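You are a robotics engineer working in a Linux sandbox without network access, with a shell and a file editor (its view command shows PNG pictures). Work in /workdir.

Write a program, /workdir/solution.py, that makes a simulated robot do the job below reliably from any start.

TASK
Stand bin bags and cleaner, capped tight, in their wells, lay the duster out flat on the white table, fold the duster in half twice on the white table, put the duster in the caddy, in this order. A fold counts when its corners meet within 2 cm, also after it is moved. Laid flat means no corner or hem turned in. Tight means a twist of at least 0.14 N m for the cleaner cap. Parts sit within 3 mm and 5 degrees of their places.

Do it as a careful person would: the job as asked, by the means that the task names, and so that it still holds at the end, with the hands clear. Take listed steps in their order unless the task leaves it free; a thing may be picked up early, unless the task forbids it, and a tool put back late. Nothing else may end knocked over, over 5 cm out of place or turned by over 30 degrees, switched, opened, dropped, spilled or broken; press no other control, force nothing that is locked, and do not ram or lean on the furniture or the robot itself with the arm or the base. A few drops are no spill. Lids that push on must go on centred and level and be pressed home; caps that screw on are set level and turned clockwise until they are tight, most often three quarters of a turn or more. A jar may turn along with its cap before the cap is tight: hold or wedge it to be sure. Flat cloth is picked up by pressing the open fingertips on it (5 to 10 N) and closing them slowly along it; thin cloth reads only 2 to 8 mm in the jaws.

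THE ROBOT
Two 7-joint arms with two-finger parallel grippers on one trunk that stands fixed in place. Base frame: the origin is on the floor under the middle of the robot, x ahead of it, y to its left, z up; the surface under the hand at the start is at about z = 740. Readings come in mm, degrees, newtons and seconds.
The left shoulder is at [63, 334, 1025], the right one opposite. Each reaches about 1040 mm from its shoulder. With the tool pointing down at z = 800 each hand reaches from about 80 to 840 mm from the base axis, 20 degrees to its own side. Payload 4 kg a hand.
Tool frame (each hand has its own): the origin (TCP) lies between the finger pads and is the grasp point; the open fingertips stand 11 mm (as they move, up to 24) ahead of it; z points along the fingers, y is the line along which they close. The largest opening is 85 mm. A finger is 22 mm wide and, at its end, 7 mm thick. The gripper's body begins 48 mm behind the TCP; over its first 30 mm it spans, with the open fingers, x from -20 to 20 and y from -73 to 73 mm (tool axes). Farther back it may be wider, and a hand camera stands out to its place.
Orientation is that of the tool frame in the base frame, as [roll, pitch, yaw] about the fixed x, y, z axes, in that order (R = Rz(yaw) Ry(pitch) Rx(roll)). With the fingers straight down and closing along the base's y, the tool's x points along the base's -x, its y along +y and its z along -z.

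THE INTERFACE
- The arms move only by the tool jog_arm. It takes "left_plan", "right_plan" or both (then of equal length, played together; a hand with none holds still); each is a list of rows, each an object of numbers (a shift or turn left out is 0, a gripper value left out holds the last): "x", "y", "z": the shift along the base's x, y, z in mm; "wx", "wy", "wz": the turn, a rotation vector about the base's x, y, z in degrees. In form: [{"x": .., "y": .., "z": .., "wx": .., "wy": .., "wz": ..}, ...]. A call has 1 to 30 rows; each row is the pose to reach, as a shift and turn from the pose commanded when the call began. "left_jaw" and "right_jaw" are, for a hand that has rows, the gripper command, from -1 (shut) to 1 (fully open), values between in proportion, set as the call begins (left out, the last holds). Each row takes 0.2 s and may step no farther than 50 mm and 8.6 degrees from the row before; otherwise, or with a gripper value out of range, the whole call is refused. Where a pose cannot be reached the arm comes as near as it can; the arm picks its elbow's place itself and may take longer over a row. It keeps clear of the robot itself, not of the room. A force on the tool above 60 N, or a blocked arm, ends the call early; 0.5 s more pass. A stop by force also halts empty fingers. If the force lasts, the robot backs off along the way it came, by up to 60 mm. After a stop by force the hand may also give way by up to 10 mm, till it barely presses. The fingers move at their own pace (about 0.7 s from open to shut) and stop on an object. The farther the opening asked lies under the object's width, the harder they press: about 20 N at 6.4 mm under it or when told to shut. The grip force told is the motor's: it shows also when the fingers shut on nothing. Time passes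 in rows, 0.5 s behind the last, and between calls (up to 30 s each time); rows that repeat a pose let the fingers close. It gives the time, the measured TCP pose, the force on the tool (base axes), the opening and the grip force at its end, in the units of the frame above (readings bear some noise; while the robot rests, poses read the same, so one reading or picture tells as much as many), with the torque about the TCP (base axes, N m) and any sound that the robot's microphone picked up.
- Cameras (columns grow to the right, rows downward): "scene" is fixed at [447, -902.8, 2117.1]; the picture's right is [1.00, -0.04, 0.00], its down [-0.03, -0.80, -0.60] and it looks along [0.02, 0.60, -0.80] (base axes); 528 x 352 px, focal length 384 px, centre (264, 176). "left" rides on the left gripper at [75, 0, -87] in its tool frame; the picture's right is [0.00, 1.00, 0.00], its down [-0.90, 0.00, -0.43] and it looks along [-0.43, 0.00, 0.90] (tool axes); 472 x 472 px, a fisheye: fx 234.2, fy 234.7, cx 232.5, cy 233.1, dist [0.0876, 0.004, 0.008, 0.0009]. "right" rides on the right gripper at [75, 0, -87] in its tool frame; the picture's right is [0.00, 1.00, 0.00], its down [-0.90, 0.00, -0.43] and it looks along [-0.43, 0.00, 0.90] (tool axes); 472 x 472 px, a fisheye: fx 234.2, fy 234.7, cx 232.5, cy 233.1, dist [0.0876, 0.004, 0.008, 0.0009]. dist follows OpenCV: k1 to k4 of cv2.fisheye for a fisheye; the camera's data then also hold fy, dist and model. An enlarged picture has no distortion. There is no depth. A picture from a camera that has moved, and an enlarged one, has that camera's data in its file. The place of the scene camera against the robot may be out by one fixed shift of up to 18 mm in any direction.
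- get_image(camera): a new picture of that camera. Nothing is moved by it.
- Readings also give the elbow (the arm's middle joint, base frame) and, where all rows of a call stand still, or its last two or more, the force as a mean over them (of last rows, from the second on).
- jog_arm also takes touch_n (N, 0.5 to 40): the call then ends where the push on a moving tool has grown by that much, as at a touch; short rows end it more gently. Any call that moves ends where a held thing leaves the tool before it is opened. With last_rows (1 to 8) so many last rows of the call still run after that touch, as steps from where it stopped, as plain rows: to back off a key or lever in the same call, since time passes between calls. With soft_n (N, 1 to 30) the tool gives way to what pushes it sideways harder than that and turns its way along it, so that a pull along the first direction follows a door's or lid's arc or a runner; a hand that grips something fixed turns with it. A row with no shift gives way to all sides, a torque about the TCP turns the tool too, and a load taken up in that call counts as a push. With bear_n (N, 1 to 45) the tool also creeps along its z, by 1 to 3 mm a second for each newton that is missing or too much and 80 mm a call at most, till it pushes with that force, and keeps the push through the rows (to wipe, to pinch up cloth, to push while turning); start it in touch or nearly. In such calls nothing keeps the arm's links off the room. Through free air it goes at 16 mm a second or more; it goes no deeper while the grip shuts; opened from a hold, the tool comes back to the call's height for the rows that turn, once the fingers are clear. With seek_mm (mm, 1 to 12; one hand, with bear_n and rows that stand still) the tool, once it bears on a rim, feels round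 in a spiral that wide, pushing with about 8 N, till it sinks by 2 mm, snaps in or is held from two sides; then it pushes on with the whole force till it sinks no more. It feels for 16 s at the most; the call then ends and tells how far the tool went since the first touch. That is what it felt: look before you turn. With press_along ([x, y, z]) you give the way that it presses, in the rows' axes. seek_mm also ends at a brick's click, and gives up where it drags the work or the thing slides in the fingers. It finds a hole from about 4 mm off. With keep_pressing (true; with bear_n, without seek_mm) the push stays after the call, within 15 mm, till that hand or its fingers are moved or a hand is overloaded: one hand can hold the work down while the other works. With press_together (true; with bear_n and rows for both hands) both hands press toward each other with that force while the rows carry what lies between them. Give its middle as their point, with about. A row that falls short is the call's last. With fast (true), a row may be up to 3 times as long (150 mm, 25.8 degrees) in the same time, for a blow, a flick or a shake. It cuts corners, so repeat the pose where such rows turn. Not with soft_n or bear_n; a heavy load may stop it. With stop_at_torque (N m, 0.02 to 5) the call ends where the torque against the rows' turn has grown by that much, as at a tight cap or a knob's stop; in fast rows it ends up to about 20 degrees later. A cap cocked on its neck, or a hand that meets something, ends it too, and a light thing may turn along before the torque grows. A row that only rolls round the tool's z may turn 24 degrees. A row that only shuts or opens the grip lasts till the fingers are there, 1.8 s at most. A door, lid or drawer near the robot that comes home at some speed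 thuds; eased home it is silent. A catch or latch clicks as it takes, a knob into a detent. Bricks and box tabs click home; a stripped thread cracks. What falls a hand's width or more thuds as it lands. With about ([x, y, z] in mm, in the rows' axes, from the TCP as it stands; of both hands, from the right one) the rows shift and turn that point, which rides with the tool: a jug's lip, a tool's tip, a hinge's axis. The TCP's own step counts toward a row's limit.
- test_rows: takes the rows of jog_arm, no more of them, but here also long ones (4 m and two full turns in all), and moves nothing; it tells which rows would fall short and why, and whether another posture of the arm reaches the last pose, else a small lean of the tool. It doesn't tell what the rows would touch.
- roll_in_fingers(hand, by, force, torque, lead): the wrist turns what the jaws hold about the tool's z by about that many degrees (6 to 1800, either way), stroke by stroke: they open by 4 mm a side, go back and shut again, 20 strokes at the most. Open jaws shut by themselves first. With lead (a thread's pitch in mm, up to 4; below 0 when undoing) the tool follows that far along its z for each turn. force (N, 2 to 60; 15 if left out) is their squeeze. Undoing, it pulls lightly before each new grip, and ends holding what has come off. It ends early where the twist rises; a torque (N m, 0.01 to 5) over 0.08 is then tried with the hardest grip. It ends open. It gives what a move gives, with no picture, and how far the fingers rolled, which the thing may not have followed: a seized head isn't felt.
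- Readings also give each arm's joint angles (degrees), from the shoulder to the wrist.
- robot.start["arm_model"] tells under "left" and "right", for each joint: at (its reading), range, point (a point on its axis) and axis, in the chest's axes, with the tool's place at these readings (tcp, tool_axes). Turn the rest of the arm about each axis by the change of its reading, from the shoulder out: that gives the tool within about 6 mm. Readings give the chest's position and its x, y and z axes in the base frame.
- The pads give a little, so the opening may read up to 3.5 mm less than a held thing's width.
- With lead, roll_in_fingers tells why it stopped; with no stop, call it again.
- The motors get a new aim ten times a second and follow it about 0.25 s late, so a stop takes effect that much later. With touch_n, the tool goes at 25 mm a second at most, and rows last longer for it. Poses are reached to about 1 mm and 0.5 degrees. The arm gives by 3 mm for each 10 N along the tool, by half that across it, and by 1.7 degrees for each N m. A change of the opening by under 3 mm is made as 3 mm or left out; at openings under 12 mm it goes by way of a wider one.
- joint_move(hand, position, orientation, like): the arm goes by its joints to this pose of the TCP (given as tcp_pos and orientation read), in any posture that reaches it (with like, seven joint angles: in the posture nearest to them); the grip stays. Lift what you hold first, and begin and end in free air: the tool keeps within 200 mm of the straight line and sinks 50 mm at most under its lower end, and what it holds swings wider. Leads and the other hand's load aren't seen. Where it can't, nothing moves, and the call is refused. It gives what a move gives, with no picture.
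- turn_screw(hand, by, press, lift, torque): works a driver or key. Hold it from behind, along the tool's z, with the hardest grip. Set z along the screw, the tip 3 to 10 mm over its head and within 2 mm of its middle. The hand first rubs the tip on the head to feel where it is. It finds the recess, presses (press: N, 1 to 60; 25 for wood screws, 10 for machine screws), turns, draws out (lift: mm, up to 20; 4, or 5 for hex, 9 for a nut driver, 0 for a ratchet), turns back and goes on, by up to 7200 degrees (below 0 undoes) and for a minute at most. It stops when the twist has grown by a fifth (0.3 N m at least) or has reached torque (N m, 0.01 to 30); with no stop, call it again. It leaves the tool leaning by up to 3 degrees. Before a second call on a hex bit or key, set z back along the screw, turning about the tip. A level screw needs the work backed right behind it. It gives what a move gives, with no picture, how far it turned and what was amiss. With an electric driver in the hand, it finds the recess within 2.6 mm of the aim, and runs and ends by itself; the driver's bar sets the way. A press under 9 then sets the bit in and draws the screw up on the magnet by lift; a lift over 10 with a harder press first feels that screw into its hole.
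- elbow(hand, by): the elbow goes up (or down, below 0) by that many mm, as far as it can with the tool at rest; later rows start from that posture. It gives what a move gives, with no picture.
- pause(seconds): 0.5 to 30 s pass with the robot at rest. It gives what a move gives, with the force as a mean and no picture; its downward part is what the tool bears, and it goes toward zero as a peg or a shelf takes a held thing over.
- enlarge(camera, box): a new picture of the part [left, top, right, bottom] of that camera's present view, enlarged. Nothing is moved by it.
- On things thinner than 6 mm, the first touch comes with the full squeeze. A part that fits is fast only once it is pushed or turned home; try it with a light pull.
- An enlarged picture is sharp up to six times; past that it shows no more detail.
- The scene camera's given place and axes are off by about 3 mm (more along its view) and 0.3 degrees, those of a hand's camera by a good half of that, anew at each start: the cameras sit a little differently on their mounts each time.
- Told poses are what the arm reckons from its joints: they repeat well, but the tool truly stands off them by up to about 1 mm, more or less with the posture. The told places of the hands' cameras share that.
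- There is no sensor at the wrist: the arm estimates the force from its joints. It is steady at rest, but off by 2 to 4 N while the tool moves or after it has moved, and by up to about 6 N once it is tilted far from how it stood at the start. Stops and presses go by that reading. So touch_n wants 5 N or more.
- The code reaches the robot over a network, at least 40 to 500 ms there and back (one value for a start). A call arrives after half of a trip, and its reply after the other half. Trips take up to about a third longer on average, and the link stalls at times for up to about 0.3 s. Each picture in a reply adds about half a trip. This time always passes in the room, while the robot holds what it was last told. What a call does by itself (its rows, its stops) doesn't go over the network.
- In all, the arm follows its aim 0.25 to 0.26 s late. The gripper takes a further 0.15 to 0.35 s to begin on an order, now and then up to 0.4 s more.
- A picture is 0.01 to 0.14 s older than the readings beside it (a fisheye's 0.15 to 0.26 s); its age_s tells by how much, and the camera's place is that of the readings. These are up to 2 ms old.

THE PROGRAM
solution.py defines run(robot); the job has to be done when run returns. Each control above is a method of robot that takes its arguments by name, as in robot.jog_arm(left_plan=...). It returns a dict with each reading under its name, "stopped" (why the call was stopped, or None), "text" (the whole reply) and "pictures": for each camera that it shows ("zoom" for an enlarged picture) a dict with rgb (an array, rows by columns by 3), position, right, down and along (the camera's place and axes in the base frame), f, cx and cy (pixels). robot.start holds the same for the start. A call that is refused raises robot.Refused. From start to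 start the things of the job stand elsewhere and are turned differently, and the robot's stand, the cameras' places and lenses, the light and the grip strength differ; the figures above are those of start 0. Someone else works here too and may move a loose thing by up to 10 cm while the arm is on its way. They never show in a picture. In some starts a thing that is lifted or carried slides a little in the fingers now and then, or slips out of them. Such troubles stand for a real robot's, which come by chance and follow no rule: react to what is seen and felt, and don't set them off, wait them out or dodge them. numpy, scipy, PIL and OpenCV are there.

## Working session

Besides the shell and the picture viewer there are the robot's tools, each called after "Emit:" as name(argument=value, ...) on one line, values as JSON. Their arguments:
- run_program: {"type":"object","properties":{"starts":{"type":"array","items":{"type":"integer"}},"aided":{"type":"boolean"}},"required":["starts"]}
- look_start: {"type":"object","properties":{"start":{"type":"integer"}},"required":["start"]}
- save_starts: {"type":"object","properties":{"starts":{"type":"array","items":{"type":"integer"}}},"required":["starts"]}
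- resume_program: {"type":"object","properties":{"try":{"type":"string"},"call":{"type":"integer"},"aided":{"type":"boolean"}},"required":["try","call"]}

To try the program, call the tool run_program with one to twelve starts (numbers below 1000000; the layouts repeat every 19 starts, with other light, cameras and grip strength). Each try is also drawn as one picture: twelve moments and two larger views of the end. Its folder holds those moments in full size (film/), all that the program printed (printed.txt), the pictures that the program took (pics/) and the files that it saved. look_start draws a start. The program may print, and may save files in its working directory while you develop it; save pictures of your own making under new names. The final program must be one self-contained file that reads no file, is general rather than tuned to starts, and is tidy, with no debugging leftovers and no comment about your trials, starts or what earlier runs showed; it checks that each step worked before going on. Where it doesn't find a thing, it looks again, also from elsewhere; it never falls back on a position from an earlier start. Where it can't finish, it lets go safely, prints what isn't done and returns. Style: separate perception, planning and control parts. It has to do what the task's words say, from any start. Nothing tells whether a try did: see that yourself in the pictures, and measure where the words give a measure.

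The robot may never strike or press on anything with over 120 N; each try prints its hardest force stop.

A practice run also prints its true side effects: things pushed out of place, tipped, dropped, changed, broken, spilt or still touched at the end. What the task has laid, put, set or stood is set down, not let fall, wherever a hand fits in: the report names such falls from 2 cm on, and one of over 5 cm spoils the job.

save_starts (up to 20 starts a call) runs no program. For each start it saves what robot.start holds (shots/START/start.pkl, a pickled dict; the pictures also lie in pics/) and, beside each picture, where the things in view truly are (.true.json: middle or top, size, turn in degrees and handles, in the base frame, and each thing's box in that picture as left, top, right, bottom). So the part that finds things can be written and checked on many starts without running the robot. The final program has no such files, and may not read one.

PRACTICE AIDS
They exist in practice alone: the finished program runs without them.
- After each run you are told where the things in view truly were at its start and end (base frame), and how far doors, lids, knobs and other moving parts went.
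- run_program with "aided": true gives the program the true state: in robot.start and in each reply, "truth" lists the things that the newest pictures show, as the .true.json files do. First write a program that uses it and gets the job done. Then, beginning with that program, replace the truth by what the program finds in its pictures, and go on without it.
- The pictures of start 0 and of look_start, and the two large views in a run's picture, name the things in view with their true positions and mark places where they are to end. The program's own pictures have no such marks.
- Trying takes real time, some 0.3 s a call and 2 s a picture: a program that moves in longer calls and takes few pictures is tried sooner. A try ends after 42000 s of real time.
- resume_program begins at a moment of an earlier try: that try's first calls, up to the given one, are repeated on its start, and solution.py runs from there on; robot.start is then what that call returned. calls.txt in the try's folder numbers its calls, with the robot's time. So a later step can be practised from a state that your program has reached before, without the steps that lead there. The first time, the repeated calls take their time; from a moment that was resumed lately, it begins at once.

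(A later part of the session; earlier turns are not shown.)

```bash
cd /workdir && cat src/h_things.py
```

```text
# ----------------------------------------------------------------------
# Looking round
# ----------------------------------------------------------------------

CLEAR_Z = 960.0
CADDY_VIEW = 305.0
REST = {"left": Pose(vec(400, 540, 1050), 200.0), "right": Pose(vec(430, -400, 1050), 180.0)}


class Scene:
    """What has been seen on the table, and the looks that find it."""

    def __init__(self, rig):
        self.rig = rig
        self.table = None
        self.caddy = None
        self.standing = {}
        self.lying = {}
        self.load = None

    def without(self, *things):
        return {thing: top for thing, top in self.standing.items() if thing not in things}

    def go(self, pose, opening=None):
        """Take the right hand to the pose over whatever stands in the way, and check its load."""
        rig = self.rig
        if self.load:
            rig.move({"right": low_way(rig.pose("right"), pose, self.load, self.standing, self.caddy)}, step=30, hold=1)
            self.check_load()
        else:
            rig.travel("right", pose, CLEAR_Z, opening=opening, hold=1)

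    def check_load(self):
        load, opening = self.load, self.rig.opening("right")
        if opening < load.width - 6:
            self.load = None
            self.rig.stay(["right"], 2, opening=opening + 10)
            raise Trouble(f"the {load.thing.name} is not between the fingers")
        if abs(opening - load.width) > 1.8 or self.rig.force("right")[2] > 12:
            self.load = replace(load, hang=load.hang + 16, width=opening)
            raise Trouble(f"the {load.thing.name} has slid in the fingers")

    def look_from(self, target, distance, yaw=180.0):
        if self.load:
            distance = max(distance, WELL_RIM_Z + 20 + self.load.hang - CAMERA_ON_TOOL[2] - target[2])
        self.go(viewing_pose("right", target, distance, yaw), opening=FULLY_OPEN)

    def locate_table(self):
        for place in ((430, 300), (370, 420), (470, 500), (330, 340)):
            self.rig.move({"left": Pose(vec(*place, 1050), 180.0)}, hold=1)
            self.table = find_table(self.rig.picture("left"))
            if self.table:
                self.rig.move({"left": REST["left"]})
                return
        raise Trouble("the white table's edges were not found")

    def measure_left_edge(self, x):
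        near = vec(x, self.table.high[1], TABLE_Z)
        self.rig.move({"left": viewing_pose("left", near, 350)}, hold=1)
        shift = vec(0, find_left_edge(self.rig.close_up("left", near, (75, 25)), near) - near[1])
        self.table = Table(self.table.low + shift, self.table.high + shift)

    def locate_caddy(self):
        """Find the caddy from above its middle, where its rim is its outline."""
        spots = [self.table.low + spot for spot in vec((290, 300), (290, 550), (400, 200), (150, 350))]
        middle = self.caddy.middle if self.caddy else spots.pop(0)
        for _ in range(8):
            target = at_height(middle, CADDY_RIM_Z)
            self.look_from(target, CADDY_VIEW)
            outline = blue_patch([self.rig.picture("right"), self.rig.close_up("right", target, (135, 175))],
                                 self.table)
            if outline is None:
                if not spots:
                    break
                middle = spots.pop(0)
                continue
            caddy, middle = fit_caddy(outline), (outline.min(0) + outline.max(0)) / 2
            if caddy and norm(caddy.middle - target[:2]) < 70:
                self.caddy = caddy
                return
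        raise Trouble("the caddy was not found")

    def top_of(self, thing, near, yaw=180.0, reach=25.0):
        """The middle of the thing's top, seen from straight above; None if it is not near there."""
        for look in range(4):
            self.look_from(near, 175, yaw)
            camera = self.rig.close_up("right", near, reach + thing.radius)
            top, clearness = find_rims(camera, thing, near, reach)
            if clearness > 0.5 and norm(top - near) < 5:
                return top
            if clearness > 0.35 and norm(top - near) >= 5:
                near, reach = top, 12.0
            elif look == 0 or clearness > 0.35:
                yaw += 40 if yaw < 200 else -40
            else:
                break
        return None

    def locate_well(self, well):
        """The well's rim, seen with the hand over the tray."""
        for _ in range(3):
            near = at_height(self.caddy.place(*WELL_PLACES[well]), WELL_RIM_Z)
            top = self.top_of(well, near, heading(self.caddy.to_tray), reach=14.0)
            if top is not None:
                return top
            self.locate_caddy()
        raise Trouble(f"the {well.name} was not found")

    def calibrate_camera(self):
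        """Measure how far the right camera's view is off, by the caddy's size and one well seen from two sides."""
        self.rig.correct_camera("right", CADDY_VIEW, self.caddy.scale)
        first = self.locate_well(SMALL_WELL)
        first_axes = self.rig.axes("right")
        second = self.top_of(SMALL_WELL, first, self.rig.pose("right").yaw + 170, reach=16.0)
        if second is not None:
            error = np.linalg.solve((first_axes - self.rig.axes("right"))[:2, :2], (first - second)[:2])
            if norm(error) < 9:
                self.rig.camera_error["right"] += np.append(error, 0)

    def side_views(self, depth, places):
        """Slanting views to both sides from each place along the table, `depth` in from its near edge."""
        views = []
        for along in places:
            self.look_from(at_height(self.table.low + vec(depth, along), TABLE_Z), 320)
            views += [SideView(self.rig.enlarged("right", box), self.table)
                      for box in ([25, 30, 255, 260], [215, 30, 445, 260])]
        return views

    def survey(self, things):
        """Find the things, standing or lying, looking from more places while one is missing."""
        self.standing = self.without(*things)
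        self.lying = {}
        area = self.table.with_neighbour.low, self.table.low + vec(540, 880)
        views = []
        for depth, places in ((170, (80, 250, 420, 590)), (330, (650, 450, 250, 80)), (90, (160, 340, 520, 720))):
            views += self.side_views(depth, places)
            things = [thing for thing in things if not self._stands(thing, likely_places(views, thing, *area))
                      and not self._lies(thing, likely_places(views[-8:], thing, *area,
                                                              level_axes(range(0, 360, 15)), step=6.0))]
            if not things:
                return
        raise Lost(f"the {things[0].name} was not found on the table")

    def _stands(self, thing, places):
        for match, middle, _ in places[:3]:
            top = self.top_of(thing, at_height(middle, TABLE_Z + thing.height)) if match > 0.3 else None
            if top is not None:
                self.standing[thing] = top
                return True
        return False

    def _lies(self, thing, places):
        return any(match > 0.25 and self.sees_lying(thing, middle) for match, middle, _ in places[:3])

    def sees_lying(self, thing, near):
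        """Whether the thing, seen from straight above, lies on its side near there."""
        for _ in range(3):
            self.look_from(near, 260)
            views = [SideView(self.rig.close_up("right", near, 120), self.table)]
            _, middle, axis = likely_places(views, thing, near - 50, near + 50, level_axes(range(0, 360, 10)))[0]
            places = likely_places(views, thing, middle - 8, middle + 8,
                                   level_axes(heading(axis) + np.arange(-24, 25, 2)), step=1.0)
            places = [place for place in places if place[0] > max(places[0][0] - 0.04, 0.5)]
            if not places:
                return False
            middle, axis = (np.mean([place[part] for place in places], axis=0) for part in (1, 2))
            if norm(middle - near) < 20:
                self.lying[thing] = middle, unit(axis)
                return True
            near = middle
        return False

    def locate(self, thing):
        """The thing's top as it stands now, searched for anew if it has moved; None if it lies on its side."""
        top = self.top_of(thing, self.standing[thing]) if thing in self.standing else None
        if top is not None:
            self.standing[thing] = top
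        elif not (thing in self.lying and self.sees_lying(thing, self.lying[thing][0])):
            self.survey([thing])
        return self.standing.get(thing)


# ----------------------------------------------------------------------
# Bin bags and cleaner
# ----------------------------------------------------------------------

class Stowing:
    """Stands the bin bags and the cleaner, capped tight, in their wells."""

    LEAST_TWIST = 0.22

    def __init__(self, rig, scene):
        self.rig, self.scene = rig, scene

    def persist(self, step, *arguments, tries=8):
        """Do the step, and begin it anew with empty hands as long as it meets trouble."""
        for left in reversed(range(tries)):
            try:
                return step(*arguments)
            except Trouble as trouble:
                print(f"Trouble: {trouble}.")
                self.free_hands()
                if not left or isinstance(trouble, Lost):
                    raise

    def free_hands(self):
        rig = self.rig
        rig.move({"right": rig.pose("right").at(CLEAR_Z)}, step=30)
        self.let_go_of_bottle()
        for _ in range(3):
            try:
                if self.scene.load:
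                    self.set_on_table(rig.point("right")[:2])
            except Trouble as trouble:
                print(f"Trouble: {trouble}.")

    # Picking and placing

    def pick(self, thing):
        rig, scene, hold = self.rig, self.scene, HOLDS[thing]
        top = self.upright_top(thing)
        opening = hold.width + 26
        pose = clearest_grasp("right", top + vec(0, 0, hold.hang - thing.height), opening, scene.without(thing),
                              scene.caddy)
        scene.go(pose.at(top[2] + 35), opening)
        rig.aim("right", pose.at(top[2] + 35))
        if not rig.move({"right": pose}, touch_n=10):
            raise Trouble(f"the fingers met something on their way round the {thing.name}")
        if not self.closes_on(hold.width):
            raise Trouble(f"the fingers did not close on the {thing.name}")
        scene.load = replace(hold, width=rig.opening("right"))
        del scene.standing[thing]

    def closes_on(self, width):
        """Shut the right hand; if it holds nothing that wide, open it again and say so."""
        self.rig.stay(["right"], 3, opening=0)
        if abs(self.rig.opening("right") - width + 1) < 4:
            return True
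        self.rig.stay(["right"], 2, opening=width + 24)
        return False

    def lower(self, place, rim_z, floor_z):
        """Lower the load past `rim_z` till it stands on `floor_z`; tell whether it got over halfway."""
        rig, hang = self.rig, self.scene.load.hang
        above = Pose(at_height(place, rim_z + hang + 14), rig.pose("right").yaw)
        self.scene.go(above)
        rig.aim("right", above)
        for seek in (rim_z > floor_z, False):
            rig.move({"right": rig.pose("right").at(floor_z + hang + 1)}, touch_n=7, step=3)
            self.scene.check_load()
            rig.stay(["right"], 3, bear_n=6)
            if rig.point("right")[2] - hang < max((rim_z + floor_z) / 2, TABLE_Z + 12):
                return True
            if seek:
                rig.stay(["right"], 2, bear_n=10, seek_mm=6)
        return False

    def let_go(self, floor_z):
        rig, scene = self.rig, self.scene
        hold, scene.load = scene.load, None
        scene.standing[hold.thing] = at_height(rig.point("right"), floor_z + hold.thing.height)
        rig.stay(["right"], 2, opening=hold.width + 22)
        rig.move({"right": rig.pose("right").at(CLEAR_Z)}, step=30)

    def set_on_table(self, wanted):
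        scene = self.scene
        for _ in range(3):
            spot = free_spot(wanted, scene.table, scene.caddy, scene.standing)
            if self.lower(spot, TABLE_Z, TABLE_Z):
                break
            wanted = spot + vec(60, 40)
        self.let_go(TABLE_Z)

    def stand_in_well(self, thing, well):
        scene = self.scene
        self.pick(thing)
        rim = scene.locate_well(well)
        if not self.lower(rim, WELL_RIM_Z, CADDY_FLOOR_Z):
            raise Trouble(f"the {thing.name} did not go down into the {well.name}")
        self.let_go(CADDY_FLOOR_Z)
        self.check_well(thing, well)

    def check_well(self, thing, well):
        scene = self.scene
        top = scene.top_of(thing, scene.standing[thing], reach=12.0)
        scene.locate_caddy()
        if top is None or norm(top[:2] - scene.caddy.place(*WELL_PLACES[well])) > 10:
            raise Trouble(f"the {thing.name} is not seen upright in the {well.name}")

    # Things that have slipped and fallen over

    def upright_top(self, thing):
        """The thing's top, once it stands the right way up."""
        scene = self.scene
        for _ in range(5):
            top = scene.locate(thing)
            if top is None:
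                self.stand_up(thing)
            elif thing is CAP and shows_hollow(self.rig.close_up("right", top, 25), top):
                self.turn_cap_over(top)
            else:
                return top
            self.rig.unwind("right", REST["right"])
        raise Trouble(f"the {thing.name} could not be stood up")

    def stand_up(self, thing):
        rig, scene = self.rig, self.scene
        site = tipping_site(scene.table, scene.caddy, scene.standing)
        self.shift_fallen(thing, *scene.lying.pop(thing), site)
        if not scene.sees_lying(thing, at_height(site, TABLE_Z + thing.radius)):
            raise Trouble(f"the {thing.name} is not where it was laid")
        middle, axis = scene.lying.pop(thing)
        if thing in (BOTTLE, CAPPED):
            label = middle + axis * (np.mean(thing.marked) - thing.height / 2)
            self.straddle(at_height(label - axis * 52, TABLE_Z + 27), axis, 2 * thing.radius)
            if self.closes_on(2 * thing.radius):
                rig.stay(["right"], 2, opening=2 * thing.radius + 24)
            else:
                middle, axis = 2 * label - middle, -axis
        grip_height = min(92.0, 0.76 * thing.height)
        self.tip(thing, middle + axis * (grip_height - thing.height / 2), axis, grip_height)
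        scene.standing[thing] = at_height(middle + axis * (grip_height - thing.height / 2), TABLE_Z + thing.height)

    def turn_cap_over(self, top):
        del self.scene.standing[CAP]
        site = tipping_site(self.scene.table, self.scene.caddy, self.scene.standing)
        self.shift_fallen(CAP, top, vec(0, 1, 0), site)
        self.tip(CAP, at_height(site, top[2] - 5), vec(0, -1, 0), CAP.radius)
        self.tip(CAP, at_height(site, TABLE_Z + CAP.radius), vec(0, -1, 0), CAP.height - 5)
        self.scene.standing[CAP] = at_height(site, top[2])

    def straddle(self, point, axis, width, then_turn=0.0):
        """Bring the open fingers down on both sides of something that runs along `axis`."""
        scene, easy = self.scene, easy_yaw("right", point) - then_turn / 2
        yaw = yaw_closing_along("right", point, left_of(axis), then_turn)
        poses = [Pose(point, yaw + flip) for flip in (0, 180, -180)
                 if abs(yaw + flip - easy) < 165 - abs(then_turn) / 2]
        pose = max(poses, key=lambda pose: min(clearance(pose, width + 24, scene.standing, scene.caddy), 10))
        scene.go(pose.shifted(z=60), width + 24)
        self.rig.move({"right": pose}, touch_n=12)

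    def shift_fallen(self, thing, middle, axis, site):
        """Lay the thing along y on the site, where the hand can lean over it from either end."""
        rig, scene = self.rig, self.scene
        turn, width = wrap(90 - heading(axis), 180), 2 * thing.radius
        along, aside = fallen_grip(thing, middle, axis, scene.caddy)
        for rolled in (0, 16, -16):
            place = middle[:2] + axis[:2] * along + left_of(axis) * (aside + rolled)
            self.straddle(at_height(place, TABLE_Z + 27), axis, width, turn)
            if self.closes_on(width):
                break
        else:
            raise Trouble(f"the fingers did not close on the fallen {thing.name}")
        grip = rig.pose("right")
        hang = grip.point[2] - TABLE_Z + 4
        load = Hold(replace(thing, radius=thing.height / 2 + abs(along) + 10), hang, width)
        goal = Pose(at_height(site + direction(heading(axis) + turn) * along, TABLE_Z + hang + 20), grip.yaw + turn)
        rig.move({"right": low_way(grip, goal, load, scene.standing, scene.caddy)}, step=30)
        self.put_down(TABLE_Z + 24, width)

    def tip(self, thing, point, axis, rest_height):
        """Turn the thing a quarter, so that the end toward `axis` comes up and `point` rests that high."""
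        rig, width = self.rig, 2 * thing.radius
        yaw = yaw_closing_along("right", point, left_of(axis))
        before = Pose(point, yaw, -45 * axis[:2]).backed(12)
        after = Pose(at_height(point, TABLE_Z + rest_height + 25), yaw, 45 * axis[:2]).backed(12)
        self.scene.go(before.backed(55), width + 24)
        rig.move({"right": before}, touch_n=12)
        if not self.closes_on(width):
            raise Trouble(f"the fingers did not close on the fallen {thing.name}")
        rig.move({"right": [before.at(after.point[2]), after]}, step=25, hold=1)
        self.put_down(after.point[2] - 28, width)

    def put_down(self, lowest, width):
        rig = self.rig
        rig.move({"right": rig.pose("right").at(lowest)}, touch_n=6, step=3)
        rig.stay(["right"], 2, opening=width + 24)
        clear = rig.pose("right").backed(55)
        rig.move({"right": [clear, clear.at(CLEAR_Z)]}, step=[15, 45])

    # The cap

    def cap_cleaner(self):
        """Stand the bottle where both hands reach it, hold it, set the cap on and turn it tight."""
        scene = self.scene
        if CAPPED not in scene.standing:
            wanted = vec(max(scene.table.low[0] + 90, 400), scene.caddy.middle[1] + 240)
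            site = free_spot(wanted, scene.table, scene.caddy, scene.without(BOTTLE))
            if BOTTLE not in scene.standing or norm(scene.standing[BOTTLE][:2] - site) > 30:
                self.pick(BOTTLE)
                self.set_on_table(site)
            self.pick(CAP)
            self.hold_bottle(BOTTLE)
            self.set_cap_on()
        else:
            self.hold_bottle(CAPPED)
        self.tighten_cap()
        self.let_go_of_bottle()

    def hold_bottle(self, bottle):
        rig, scene = self.rig, self.scene

        def seen():
            top = scene.top_of(bottle, scene.standing[bottle], yaw=265.0)
            if top is None:
                self.let_go_of_bottle()
                scene.survey([bottle])
                raise Trouble("the bottle is not where it was set down")
            scene.standing[bottle] = top
            return side_hold(top)

        hold = seen()
        rig.move({"left": [Pose(at_height(hold.point + vec(0, 260, 0), CLEAR_Z), hold.yaw, hold.lean * 0.7),
                           hold.backed(75).shifted(z=60), hold.backed(75)]}, opening=FULLY_OPEN)
        hold = seen()
        rig.aim("left", hold.backed(70))
        if not rig.move({"left": hold}, touch_n=10):
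            raise Trouble("the left hand met something on its way round the bottle")
        rig.stay(["left"], 3, opening=0)
        if abs(rig.opening("left") - 2 * bottle.radius + 2) > 4:
            raise Trouble("the left hand did not close on the bottle")
        seen()

    def let_go_of_bottle(self):
        rig = self.rig
        pose = rig.pose("left")
        if norm(pose.lean) > 45:
            rig.stay(["left"], 2, opening=FULLY_OPEN)
            rig.move({"left": [pose.backed(75), pose.backed(75).shifted(y=60, z=120), REST["left"]]},
                     step=[20, 45, 45])

    def set_cap_on(self):
        rig, scene = self.rig, self.scene
        neck = scene.standing[BOTTLE]
        if not self.lower(neck, neck[2], neck[2] - 9):
            raise Trouble("the cap did not go down over the neck")
        rig.stay(["right"], 2, opening=50)
        scene.load = None
        del scene.standing[BOTTLE]
        scene.standing[CAPPED] = at_height(neck, TABLE_Z + CAPPED.height)

    def tighten_cap(self):
        """Turn the cap stroke by stroke till, twice running, it bears a twist well over the one asked for."""
        rig = self.rig
        top = self.scene.standing[CAPPED]
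        grip = Pose(top + vec(0, 0, 8), easy_yaw("right", top) + 80)
        firm = 0
        for _ in range(12):
            if norm((rig.point("right") - top)[:2]) > 5:
                self.scene.go(grip.shifted(z=35), 56)
            rig.move({"right": grip}, opening=50)
            rig.aim("right", grip)
            rig.stay(["right"], 2, opening=0)
            if abs(rig.opening("right") - 2 * CAP.radius) > 3:
                raise Trouble("the fingers did not close on the cap")
            rig.stay(["right"], 3, bear_n=8)
            start = rig.point("right")[2]
            rig.roll("right", -30 if firm else -160, bear_n=8, stop_at_torque=0.45)
            sunk = start - rig.point("right")[2]
            rig.roll("right", -8)
            borne = rig.twist("right") - rig.twist("left")
            rig.stay(["right"], 2, opening=50)
            twist = (borne - rig.twist("right") + rig.twist("left")) / 2
            firm = firm + 1 if twist > self.LEAST_TWIST else 0
            grip = grip.shifted(z=-min(max(sunk, 0), 1.5))
            if firm == 2:
                rig.move({"right": rig.pose("right").at(CLEAR_Z)}, step=30)
                return
        raise Trouble("the cap did not get tight")
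```

```bash
cd /workdir && cat src/e_planning.py; cat dev/job.py; cat tmp/trials.py
```

```text
# ======================================================================
# Planning
# ======================================================================

SHOULDERS = {"left": vec(60, 330, 1025), "right": vec(60, -330, 1025)}
UPPER_ARM, FOREARM, WRIST_TO_TCP = 421.0, 314.0, 310.0
CAMERA_ON_TOOL = vec(75, 0, -87)


def other(hand):
    return HANDS[hand == "left"]


def outward(hand, point):
    return unit(np.asarray(point)[:2] - SHOULDERS[hand][:2])


def easy_yaw(hand, point):
    """The yaw at which the last wrist joint is in the middle of its range."""
    return 180 + heading(outward(hand, point))


def yaw_closing_along(hand, point, line, then_turn=0.0):
    """The yaw that shuts the fingers along `line` and leaves the wrist room for a later turn."""
    middle = easy_yaw(hand, point) - then_turn / 2
    return middle + wrap(heading(line) - 90 - middle, 180)


def comfortable(hand, pose):
    """Whether the arm, elbow up, reaches the pose with its elbow and wrist clear of their ends."""
    along = pose.axes[:, 2]
    reach = pose.point - WRIST_TO_TCP * along - SHOULDERS[hand]
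    span = norm(reach)
    if not 278 < span < 724:
        return False
    pitch = (math.atan2(reach[2], norm(reach[:2]))
             - math.acos((FOREARM ** 2 + span ** 2 - UPPER_ARM ** 2) / (2 * FOREARM * span)))
    forearm = np.append(unit(reach[:2]) * math.cos(pitch), math.sin(pitch))
    return forearm @ along > math.cos(math.radians(108))


def within_reach(hand, pose):
    """The pose, leaning as little as it must for the arm to reach it."""
    out = outward(hand, pose.point)
    near = norm(pose.point[:2] - SHOULDERS[hand][:2]) < 300 and pose.point[2] < 900
    for extra in range(80):
        leaning = replace(pose, lean=pose.lean + out * (-extra if near else extra))
        if comfortable(hand, leaning):
            return leaning
    return pose


def strain(hand, pose):
    """How much more than the pose asks the hand has to lean to get there."""
    reached = within_reach(hand, pose)
    return norm(reached.lean - pose.lean) if comfortable(hand, reached) else 90.0


def tips_ahead(opening):
    return float(np.interp(opening, (20, 32, 45, 60, 70, 85), (24, 23.3, 22, 19, 16.5, 11)))


def tips_pose(hand, tips, yaw, lean=(0, 0), opening=0.0):
    """The pose that has the middle of the fingertips at `tips`."""
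    pose = Pose(tips, yaw, vec(*lean))
    lean = within_reach(hand, pose.backed(tips_ahead(opening))).lean
    return replace(pose, lean=lean).backed(tips_ahead(opening))


def viewing_pose(hand, target, distance, yaw=180.0):
    """A pose whose camera sees `target` from `distance` above, well clear of the fingers."""
    pose = Pose(np.asarray(target, float), yaw)
    for _ in range(4):
        point = target - pose.axes @ (CAMERA_ON_TOOL + vec(0, 0, distance))
        pose = within_reach(hand, Pose(point, yaw, pose.lean * 0.5))
    return pose


def overhead_pose(hand, target, distance):
    """A viewing pose with the camera turned to the robot's side of the hand if the target is near the shoulder."""
    near = norm(target[:2] - SHOULDERS[hand][:2]) < 330
    return viewing_pose(hand, target, distance, easy_yaw(hand, target) + 140 if near else 180.0)


def rows_needed(start, end, step):
    return math.ceil(max(norm(end.point - start.point) / step, norm(turn_between(start.axes, end.axes)) / 8,
                         abs(end.yaw - start.yaw) / 8, 0.1) - 1e-6)


def plan_rows(starts, goals, steps):
    """Poses, one list a hand and all equally long, that run through the goals in even steps."""
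    rows = {hand: [pose] for hand, pose in starts.items()}

    def parts(ends, step):
        begins = {hand: rows[hand][-1] for hand in ends}
        count = max(rows_needed(begins[hand], end, step) for hand, end in ends.items())
        return [{hand: begins[hand].toward(end, (i + 1) / count) for hand, end in ends.items()} for i in range(count)]

    def reachable(poses):
        return {hand: within_reach(hand, pose) for hand, pose in poses.items()}

    for index, step in enumerate(steps):
        for part in parts(reachable({hand: way[min(index, len(way) - 1)] for hand, way in goals.items()}), step):
            for row in parts(reachable(part), 49):
                for hand, pose in row.items():
                    rows[hand].append(pose)
    return rows


@dataclass(frozen=True)
class Hold:
    """How a thing is held from above: how far its foot hangs below the TCP, and how wide it is there."""
    thing: Round
    hang: float
    width: float


HOLDS = {hold.thing: hold for hold in (Hold(ROLL, 98, 36), Hold(BOTTLE, 102, 50), Hold(CAP, 26, 34),
                                       Hold(CAPPED, 150, 34))}


def side_hold(top):
    """The left hand's pose round a standing bottle, its camera uppermost and clear of the cap."""
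    return Pose(at_height(top + vec(0, 3, 0), TABLE_Z + 40), 90.0, vec(0, -75))


def hand_outline(opening):
    """Points on the outside of the hand, in its tool frame."""
    half = opening / 2
    parts = [((-11, 11), (-half - 14, half + 14), (-24, 0)),
             ((-20, 20), (-half - 32, half + 32), (20, 50)),
             ((-20, 20), (-70, -35, 35, 70), (60, 90)),
             ((-55, 0, 50, 100), (-17, 17), (85, 120)),
             ((-40, 0, 40, 80), (-48, 0, 48), (145,))]
    return np.array([(x, y, -behind) for xs, ys, behinds in parts for x in xs for y in ys for behind in behinds])


def clearance(pose, opening, standing, caddy):
    """How near the hand comes to the caddy and to the things, given as {thing: middle of its top}."""
    points = pose.point + hand_outline(opening) @ pose.axes.T
    gaps = [np.hypot(caddy.gap(points), np.maximum(points[:, 2] - WELL_RIM_Z, 0))]
    for thing, top in standing.items():
        aside = np.linalg.norm(points[:, :2] - top[:2], axis=1) - thing.radius
        gaps.append(np.hypot(np.maximum(aside, 0), np.maximum(points[:, 2] - top[2] - 4, 0)))
    return float(np.min(gaps))


def clearest_grasp(hand, point, opening, standing, caddy):
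    """The upright pose at the point that keeps the hand clear with the least turn of the wrist."""
    poses = [Pose(point, 180.0 + turn) for turn in range(-135, 136, 15)]
    return max(poses, key=lambda pose: min(clearance(pose, opening, standing, caddy), 25)
               - abs(pose.yaw - easy_yaw(hand, point)) / 40)


def low_way(start, end, load, standing, caddy):
    """Poses from one pose straight to another that take the hand and its load just over what is on the way."""
    foot = [np.append(direction(angle) * load.thing.radius * share, load.hang)
            for angle in range(0, 360, 30) for share in (0.5, 1)]
    outline = np.vstack([hand_outline(load.width), foot])
    poses = [start.toward(end, share).at(0) for share in np.linspace(0, 1, 4 * rows_needed(start, end, 30) + 1)]
    parts = np.array([pose.point + outline @ pose.axes.T for pose in poses])
    under = np.where(caddy.gap(parts) < 15, WELL_RIM_Z, TABLE_Z)
    for thing, top in standing.items():
        near = np.linalg.norm(parts[..., :2] - top[:2], axis=-1) < thing.radius + 25
        under[near] = np.maximum(under[near], top[2] + 15)
    needed = ndimage.maximum_filter1d((under - parts[..., 2]).max(1) + 20, 9)[::4]
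    heights = np.concatenate([start.point[2:], needed, end.point[2:]])
    heights = np.minimum(np.maximum.accumulate(heights), np.maximum.accumulate(heights[::-1])[::-1])
    return [pose.at(height) for pose, height in zip(poses[::4], heights[1:])] + [end]


def fallen_grip(thing, middle, axis, caddy):
    """How far along and aside of a lying thing's middle the fingers have most room between the caddy's walls."""
    def worth(grip):
        along, aside = grip
        swept = [middle[:2] + axis[:2] * (along + edge) + left_of(axis) * offset
                 for edge, side in product((-11, 11), (1, -1))
                 for offset in np.linspace(side * thing.radius, side * (thing.radius + 19) + aside, 12)]
        return np.minimum(caddy.room(swept), 3).mean() - abs(along) / 400 - abs(aside) / 120

    return max(product(np.linspace(-0.3, 0.3, 5) * thing.height, (-10, -5, 0, 5, 10)), key=worth)


def tipping_site(table, caddy, standing):
    """The place on the table where the right hand has most room to lean to both sides over a fallen thing."""
    def room(spot):
        poses = [Pose(at_height(spot + vec(0, aside), TABLE_Z + 27), yaw, vec(0, lean)).backed(back)
                 for aside, yaw, lean, back in product((-30, 30), (90, 270), range(-45, 46, 15), (12, 40, 70))]
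        return min(min(clearance(pose, 70, standing, caddy), 20) - strain("right", pose) / 4 for pose in poses)

    spots = [vec(x, caddy.middle[1] + y) for y in range(300, -121, -60)
             for x in (max(table.low[0] + 110, 420), table.low[0] + 80)]
    return max((spot for spot in spots if caddy.gap(spot) > 70), key=room)


def free_spot(wanted, table, caddy, standing):
    """The place on the table nearest to `wanted` that leaves the hand and its camera room."""
    spots = wanted + np.mgrid[-200:201:10, -200:201:10].reshape(2, -1).T
    free = table.holds(spots, 60) & (caddy.gap(spots) > 70)
    for top in standing.values():
        free &= np.linalg.norm(spots - top[:2], axis=1) > 140
    return spots[np.argmin(np.linalg.norm(spots - wanted, axis=1) + 1e4 * ~free)]
rig=Rig(spy)
ids=[0,1,2,3]
def set_ids():
    global ids
    o=order(truth()); ids=[o[1],o[2],o[3],o[0]]
def layers():
    C=truth()[ids]; return ' '.join(f'({c[0]-C[0,0]:.0f},{c[1]-C[0,1]:.0f},z{c[2]-740:.0f})' for c in C)+f' spread {spread(C)} top {spy.thing("duster")["top_z"]-740:.0f} c1 {C[0,:2].round()}'
def pairs():
    C=truth()[ids]; f=lambda a,b:f'({a[0]-b[0]:.0f},{a[1]-b[1]:.0f},z{a[2]-740:.0f})'
    return 'left '+f(C[2],C[3])+' right '+f(C[1],C[0])+f' c4 {C[3,:2].round()} c1 {C[0,:2].round()}'
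def looked(a,v):
    save('look',v); return f'area {v.area/DUSTER_SIDE**2:.2f} runs {[round(run_length(r)) for r in v.hem_runs()]} corners {len(v.corners)}'
trace(ClothHands,'look',looked)
trace(ClothHands,'pinch',lambda a,r:{h:(p.pin.round().tolist(),round(heading(p.inward)),round(p.yaw),p.stack.layers,rig.opening(h)) for h,p in a[0].items()})
trace(ClothHands,'carry'); trace(ClothHands,'release')
trace(Folding,'_spread',lambda a,r:f'span {a[0].span:.0f} side {a[0].side} turn {a[0].turn:.0f}'); trace(Folding,'_trail')
trace(ClothHands,'clamp',lambda a,r:(rig.opening('left') if r else 0,pairs() if a[1]<74 else layers()))
trace(Folding,'inspect',lambda a,r:fmt(r)+' || '+(pairs() if a[0]==2 else layers()))
trace(Folding,'smooth',lambda a,r:shear())
def snap(name,cam='scene',box=None):
    p=spy.enlarge(camera=cam,box=box)['pictures']['zoom'] if box else spy.get_image(camera=cam)['pictures'][cam]
    spy.show(name,np.ascontiguousarray(p['rgb'][...,::-1]))
def scene_zoom(name,point,half=45):
    c=Camera(spy.get_image(camera='scene')['pictures']['scene']); u,v=c.project(point)
    snap(name,'scene',[int(u-half),int(v-half),int(u+half),int(v+half)])
def variant(options):
    import fcntl
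    with open('/workdir/tmp/counter','r+') as f:
        fcntl.flock(f,fcntl.LOCK_EX); n=int(f.read() or 0); f.seek(0); f.write(str(n+1)); f.truncate()
    o=options[n%len(options)]; spy.say('VARIANT',o); return o
def rigid():
    for h in HANDS: rig.unwind(h,REST[h])
    sc.locate_table(); sc.locate_caddy(); sc.calibrate_camera(); sc.survey([ROLL,BOTTLE,CAP])
    st=Stowing(rig,sc); st.persist(st.stand_in_well,ROLL,SMALL_WELL); st.persist(st.cap_cleaner); st.persist(st.stand_in_well,CAPPED,LARGE_WELL)
    spy.say('RIGID',sc.table,sc.caddy,rig.camera_error)
def fmt(f): return f'FL {f.corner(1,1).round()} FR {f.corner(1,-1).round()} skew {f.skew:.1f} size {f.size.round()} area {f.view.area/DUSTER_SIDE**2:.3f}'
sc=Scene(rig)
def start1(centre):
    global fo,hands,ids
    sc.table=Table(vec(250,-662),vec(830,538)); sc.caddy=Caddy(vec(521,-371),vec(0,1),1.)
    fo=Folding(rig,sc); hands=fo.hands; hands.centre=vec(*centre); rig.stay(['left'],1); ids=[1,2,3,0]
def true_flat():
    C=truth()[:,:2]; m=C.mean(0); return np.array([min(C,key=lambda c:abs(wrap(heading(c-m)-a))) for a in (-135,-45,45,135)])
def profile(name,target,half=95):
    hands.rest('left'); t=at_height(target,TABLE_Z+18)
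    eye=t+vec(-150,0,105); pose=Pose(eye,90,vec(0,25)); pose=replace(pose,point=eye-pose.axes@CAMERA_ON_TOOL)
    pose=Pose(eye,180,vec(-5,20)); pose=replace(pose,point=eye-pose.axes@CAMERA_ON_TOOL)
    pose=Pose(eye+vec(0,0,25),360,vec(0,10)); pose=replace(pose,point=pose.point-pose.axes@CAMERA_ON_TOOL)
    rig.travel('right',pose,900,opening=85,hold=2); c=rig.close_up('right',t,(60,half))
    v,u=np.mgrid[-55:30:0.25,-half:half:0.25]; P=t+u[...,None]*vec(0,-1,0)+v[...,None]*vec(0,0,-1); px=c.project(P).astype(np.float32)
    im=cv2.remap(np.clip(c.rgb*1.8,0,255).astype(np.uint8)[...,::-1],px[...,0],px[...,1],cv2.INTER_CUBIC); spy.show(name,im); hands.rest('right')
def shear():
    c=true_flat(); d=unit(c[2]+c[3]-c[0]-c[1]); return f'pred a {(c[3]-c[2])@d:.0f} b {(c[0]-c[1])@d:.0f} diag {norm(c[2]-c[0]):.0f} {norm(c[3]-c[1]):.0f} sides {[round(norm(c[i]-c[i-1])) for i in range(4)]} top {spy.thing("duster")["top_z"]-740:.0f}'
def flat_done(a,r):
    set_ids(); return 'FLAT '+shear()
trace(Folding,'lay_flat',flat_done)
def full(tries=1):
    global fo,hands
    rigid(); fo=Folding(rig,sc); hands=fo.hands; fo.fold_and_stow(tries); spy.say('END',layers())
def resume(run,centre):
    """take table, caddy and corner ids from an earlier log"""
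    global fo,hands,ids
    log=open(f'/workdir/runs/{run}/log.txt').read()
    n=[float(a) for a in re.findall(r'-?\d+\.\d*(?:e-?\d+)?',re.search(r'RIGID(.*)',log).group(1))]
    sc.table=Table(vec(*n[:2]),vec(*n[2:4])); sc.caddy=Caddy(vec(*n[4:6]),vec(*n[6:8]),1.); rig.camera_error['right']=vec(*n[-3:])
    sc.standing={ROLL:at_height(sc.caddy.place(*WELL_PLACES[SMALL_WELL]),864),CAPPED:at_height(sc.caddy.place(*WELL_PLACES[LARGE_WELL]),891)}
    if 'FLAT' in log:
        o=order(np.array(json.loads(re.findall(r'# (\[\[.*?\]\])',log[:log.rindex('FLAT')])[-1]),float)); ids=[o[1],o[2],o[3],o[0]]
    fo=Folding(rig,sc); hands=fo.hands; hands.centre=vec(*centre) if centre is not None else sc.caddy.tray; rig.stay(['left'],1)
def can(hand,pose):
    r=spy._r.test_rows(**{hand+'_plan':[rig._row(rig.pose(hand),pose)]}); return r['text'].replace('\n',' ')[:150]
trace(Folding,'_fetch')
def whole(n=None):
    lay=Folding.lay_flat; count=[0]
    def limited(self):
        count[0]+=1
        if n and count[0]>n: raise Lost('enough')
        return lay(self)
    Folding.lay_flat=limited
    S.Rig=lambda r:rig; S.Scene=lambda r:sc; f=Folding.fold_and_stow
    def g(self): spy.say('RIGID',sc.table,sc.caddy,rig.camera_error); f(self)
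    Folding.fold_and_stow=g
    S.run(spy); spy.say('END',layers())
trace(Folding,'match_cameras',lambda a,r:rig.camera_error)
def rigid_only():
    rims=S.find_rims; low=[]
    def spied(c,thing,near,reach):
        r=rims(c,thing,near,reach)
        if r[1]<0.85: spy.say('RIMS',thing.name,near.round(),(r[0]-near).round(1),round(r[1],2))
        return r
    S.find_rims=spied
    def only(self):
        spy.say('RIGID',sc.table,sc.caddy,rig.camera_error); self.hands.centre=flat_middle(sc.table,sc.caddy)+vec(60,280); self.hands.look()
    Folding.fold_and_stow=only; S.Rig=lambda r:rig; S.Scene=lambda r:sc; S.run(spy)
trace(Scene,'measure_left_edge',lambda a,r:sc.table)
def cycles(n):
    """n times all the way into the tray, whatever the gaps"""
    def check(gap,limit,when):
        if when=='in the caddy': raise Trouble(f"the duster's corners lie about {gap:.0f} mm apart {when}")
        spy.say(f"The duster's corners meet within about {gap:.0f} mm {when}.")
    Folding.check_gap=staticmethod(check); whole(n)
def drops(which,lo=0.1,hi=1.0,tilt=(0,16),seed=0,skip=0):
    """rigid part with one thing let fall somewhere on its first carry"""
    rng=np.random.default_rng(spy.no+seed); target=which[spy.no%len(which)]; left=[1+skip]
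    go=Scene.go
    def t(self,pose,opening=None):
        if left[0]>1 and sc.load and sc.load.thing is target: left[0]-=1
        elif left[0] and sc.load and sc.load.thing is target:
            left[0]-=1; now=rig.pose('right'); way=low_way(now,pose,sc.load,sc.standing,sc.caddy); s=rng.uniform(lo,hi); way=way[:max(1,round(s*len(way)))]; mid=way[-1]
            d=direction(heading(pose.point-now.point)+rng.uniform(-70,70)); a=rng.uniform(*tilt)
            rig.move({'right':way+[replace(mid,lean=mid.lean-d*a)]},step=30)
            rig.stay(['right'],2,opening=85); rig.move({'right':rig.pose('right').shifted(z=30)}); rig.stay(['right'],3,opening=0)
            spy.say('DROP',target.name,round(s,2),'tilt',round(a),'at',mid.point.round(),'gap',sc.caddy.gap(mid.point).round())
            scene_zoom('drop',at_height(mid.point,760),40)
            return self.check_load()
        return go(self,pose,opening)
    Scene.go=t
    rims=S.find_rims
    def spied(c,thing,near,reach):
        r=rims(c,thing,near,reach)
        if r[1]<0.8: spy.say('RIMS',thing.name,near.round(),(r[0]-near).round(1),round(r[1],2))
        return r
    S.find_rims=spied
    trace(Scene,'sees_lying',lambda a,r:(a[0].name,a[1].round(),r,sc.lying.get(a[0])))
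    def only(self): spy.say('RIGID',sc.table,sc.caddy,rig.camera_error)
    Folding.fold_and_stow=only; S.Rig=lambda r:rig; S.Scene=lambda r:sc; S.run(spy)
def d3():
    C=truth()[ids]; return f' 3D {max(norm(a-b) for a in C for b in C):.0f} dz {np.ptp(C[:,2]):.0f}'
def pat(hands,place,floor,force,opening,yaw,name):
    over=lambda z:tips_pose('right',at_height(place,z),yaw,opening=opening)
    hands.rest('left')
    rig.insist({'right':[rig.pose('right').at(max(rig.point('right')[2],880)),over(860),over(floor+55)]},opening=opening)
    rig.move({'right':over(floor+19)},step=8); rig.bear(['right'],force)
    rig.insist({'right':[rig.pose('right').shifted(z=r) for r in (25,120)]},step=[8,40],hold=2)
    spy.get_image(camera='right'); spy.say('PAT',name,layers()+d3())
def pats(n):
    insp=Folding.inspect
    def g(self,layers_,floor_z=TABLE_Z,corner=(0,0)):
        f=insp(self,layers_,floor_z,corner)
        if corner==(0,0): return f
        spy.say('PAT','--before tray' if floor_z>TABLE_Z else '--before table',layers()+d3())
        far,left=corner; c=f.corner(far,left); a=-f.ahead*far; b=-f.left*left
        P={'corner8':(c+20*a+22*b,8,0,270),'corner25':(c+20*a+22*b,25,0,270),'inner':(c+45*a+45*b,10,0,270),'middle':(c+75*a+75*b,15,70,270),
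           'hemA':(c+80*a+22*b,10,0,270),'hemB':(c+20*a+80*b,10,0,270),'thick':(c+115*a+115*b,15,0,270),'foldA':(c+130*a+25*b,15,0,270),'foldB':(c+22*a+120*b,15,0,270)}
        seq=[['corner8','corner25','middle'],['inner','hemA','hemB','corner8'],['middle','thick','corner8'],['foldA','foldB','corner8']][spy.no%4]
        for k in seq: pat(self.hands,P[k][0],floor_z,*P[k][1:],k)
        return insp(self,layers_,floor_z,corner)
    Folding.inspect=g; cycles(n)
def stereo(n):
    insp=Folding.inspect
    def g(self,layers_,floor_z=TABLE_Z,corner=(0,0)):
        f=insp(self,layers_,floor_z,corner)
        if corner!=(0,0):
            calls=[spy.n]
            for aside in (vec(-55,-72),vec(-65,140),vec(125,-60)):
                self.hands.look(floor_z+16,PACK_VIEW,corner*aside); calls.append(spy.n)
            spy.say('STEREO',json.dumps(dict(calls=calls,corner=corner,ids=[int(i) for i in ids],floor=floor_z)))
        return f
    Folding.inspect=g; cycles(n)
def render(c,target,half=(95,50),step=0.3,gain=None):
    d=unit(target-c.position); r=unit(np.cross(d,[0,0,1])); dn=np.cross(d,r)
    v,u=np.mgrid[-half[1]:half[1]:step,-half[0]:half[0]:step]; px=c.project(target+u[...,None]*r+v[...,None]*dn).astype(np.float32)
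    im=cv2.remap(c.rgb.astype(np.float32)[...,::-1],px[...,0],px[...,1],cv2.INTER_CUBIC)
    return np.clip(255*(np.maximum(im,0)/np.percentile(im,98))**0.75,0,255).astype(np.uint8).copy()
def zoom(cam,target,half=(95,50),step=0.3):
    c=Camera(spy.get_image(camera=cam)['pictures'][cam]); d=unit(target-c.position); r=unit(np.cross(d,[0,0,1])); dn=np.cross(d,r)
    px=c.project(np.array([target+r*a*half[0]+dn*b*half[1] for a in (-1,1) for b in (-1,1)])); size=vec(*c.rgb.shape[1::-1])
    lo=np.clip(px.min(0),20,size-36); hi=np.clip(px.max(0),lo+16,size-20)
    c=Camera(spy.enlarge(camera=cam,box=[int(lo[0]),int(lo[1]),math.ceil(hi[0]),math.ceil(hi[1])])['pictures']['zoom'])
    return render(c,target,half,step)
def peek(name,hand,target,way,dist=190,z=790,lean=55,half=(95,40)):
    """look along the heading `way` from low down"""
    pose=Pose(at_height(target[:2]-direction(way)*dist,z),easy_yaw(hand,target)+wrap(way+180-easy_yaw(hand,target)),direction(way)*lean)
    rig.move({hand:[pose.at(max(rig.point(hand)[2],z)),pose]},opening=85,hold=2)
    im=zoom(hand,target,half); cv2.putText(im,f'{spy.no} c{spy.n} {name}',(4,14),0,0.5,(0,0,255),1); spy.show(name,im); return im
DOWNS={'A':((198,0,225,48,55),(198,0,170,48,55),(168,0,130,50,50),(118,0,100,52,41),(60,0,85,53,30),(14,0,52,55,11),(0,0,38,55,0)),
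       'B':((228,0,225,48,55),(228,0,168,48,55),(180,0,120,50,50),(112,0,94,52,38),(58,0,74,53,25),(14,0,50,55,10),(0,0,38,55,0)),
       'C':((208,-30,225,48,55),(208,-30,170,48,55),(172,-27,128,50,50),(118,-21,100,52,41),(60,-13,82,53,29),(14,-4,52,55,11),(0,0,38,55,0))}
def slant(hand,target,way,lean=45,dist=280):
    yaw=easy_yaw(hand,target); pose=Pose(target,yaw+wrap(way-yaw),direction(way)*lean)
    return replace(pose,point=target-pose.axes@(CAMERA_ON_TOOL+vec(0,0,dist)))
def combs(n,names='ABC'):
    count=[spy.no]; old=S.tray_way
    def way(clamped,caddy):
        count[0]+=1; k=names[count[0]%len(names)]; spy.say('VARIANT',k); count.append(k)
        turn=heading(caddy.to_tray)-100; ahead,left=direction(turn),direction(turn+90); end=caddy.tray-ahead*68+left*14
        return old(clamped,caddy)[:4]+[clamp_pose(at_height(end+ahead*x+left*y,TABLE_Z+h),l,turn,r) for x,y,h,l,r in DOWNS[k]]
    S.tray_way=way
    insp=Folding.inspect
    def g(self,layers_,floor_z=TABLE_Z,corner=(0,0)):
        f=insp(self,layers_,floor_z,corner)
        if floor_z>TABLE_Z:
            calls=[spy.n]; ims=[]
            t=at_height(f.corner(-1,1)-f.left*50,floor_z+12)
            pose=Pose(t,25.); pose=replace(pose,point=t+vec(-150,-50,225)-pose.axes@CAMERA_ON_TOOL)
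            rig.unwind('right',within_reach('right',pose)); rig.stay(['right'],1); c=rig.close_up('right',t,(45,95)); spy.keep('near',camd(c)); calls.append(spy.n); ims.append(render(c,t,(95,40)))
            self.hands.rest('right')
            t=at_height((f.corner(1,1)+f.corner(-1,1))/2,floor_z+12); pose=slant('left',t,-90)
            rig.move({'left':[pose.at(CLEAR_Z),pose]},hold=2); c=rig.close_up('left',t,(100,45)); spy.keep('side',camd(c)); calls.append(spy.n); ims.append(render(c,t,(95,40)))
            top=draw(f.view,(),truth(),gain=1.2); ims.append(cv2.resize(top,(267,267)))
            im=np.hstack(ims); cv2.putText(im,f'{spy.no} c{spy.n} {count[-1]} {layers()}',(4,14),0,0.5,(0,0,255),1); spy.show('tray',im)
            spy.say('VIEWS',json.dumps(dict(calls=calls,ids=[int(i) for i in ids],variant=count[-1],middle=spy.thing('duster').get('middle'),tray=sc.caddy.tray.tolist())))
        return f
    Folding.inspect=g; cycles(n)
exec(open('/workdir/dev/job.py').read())
combs(3)
```

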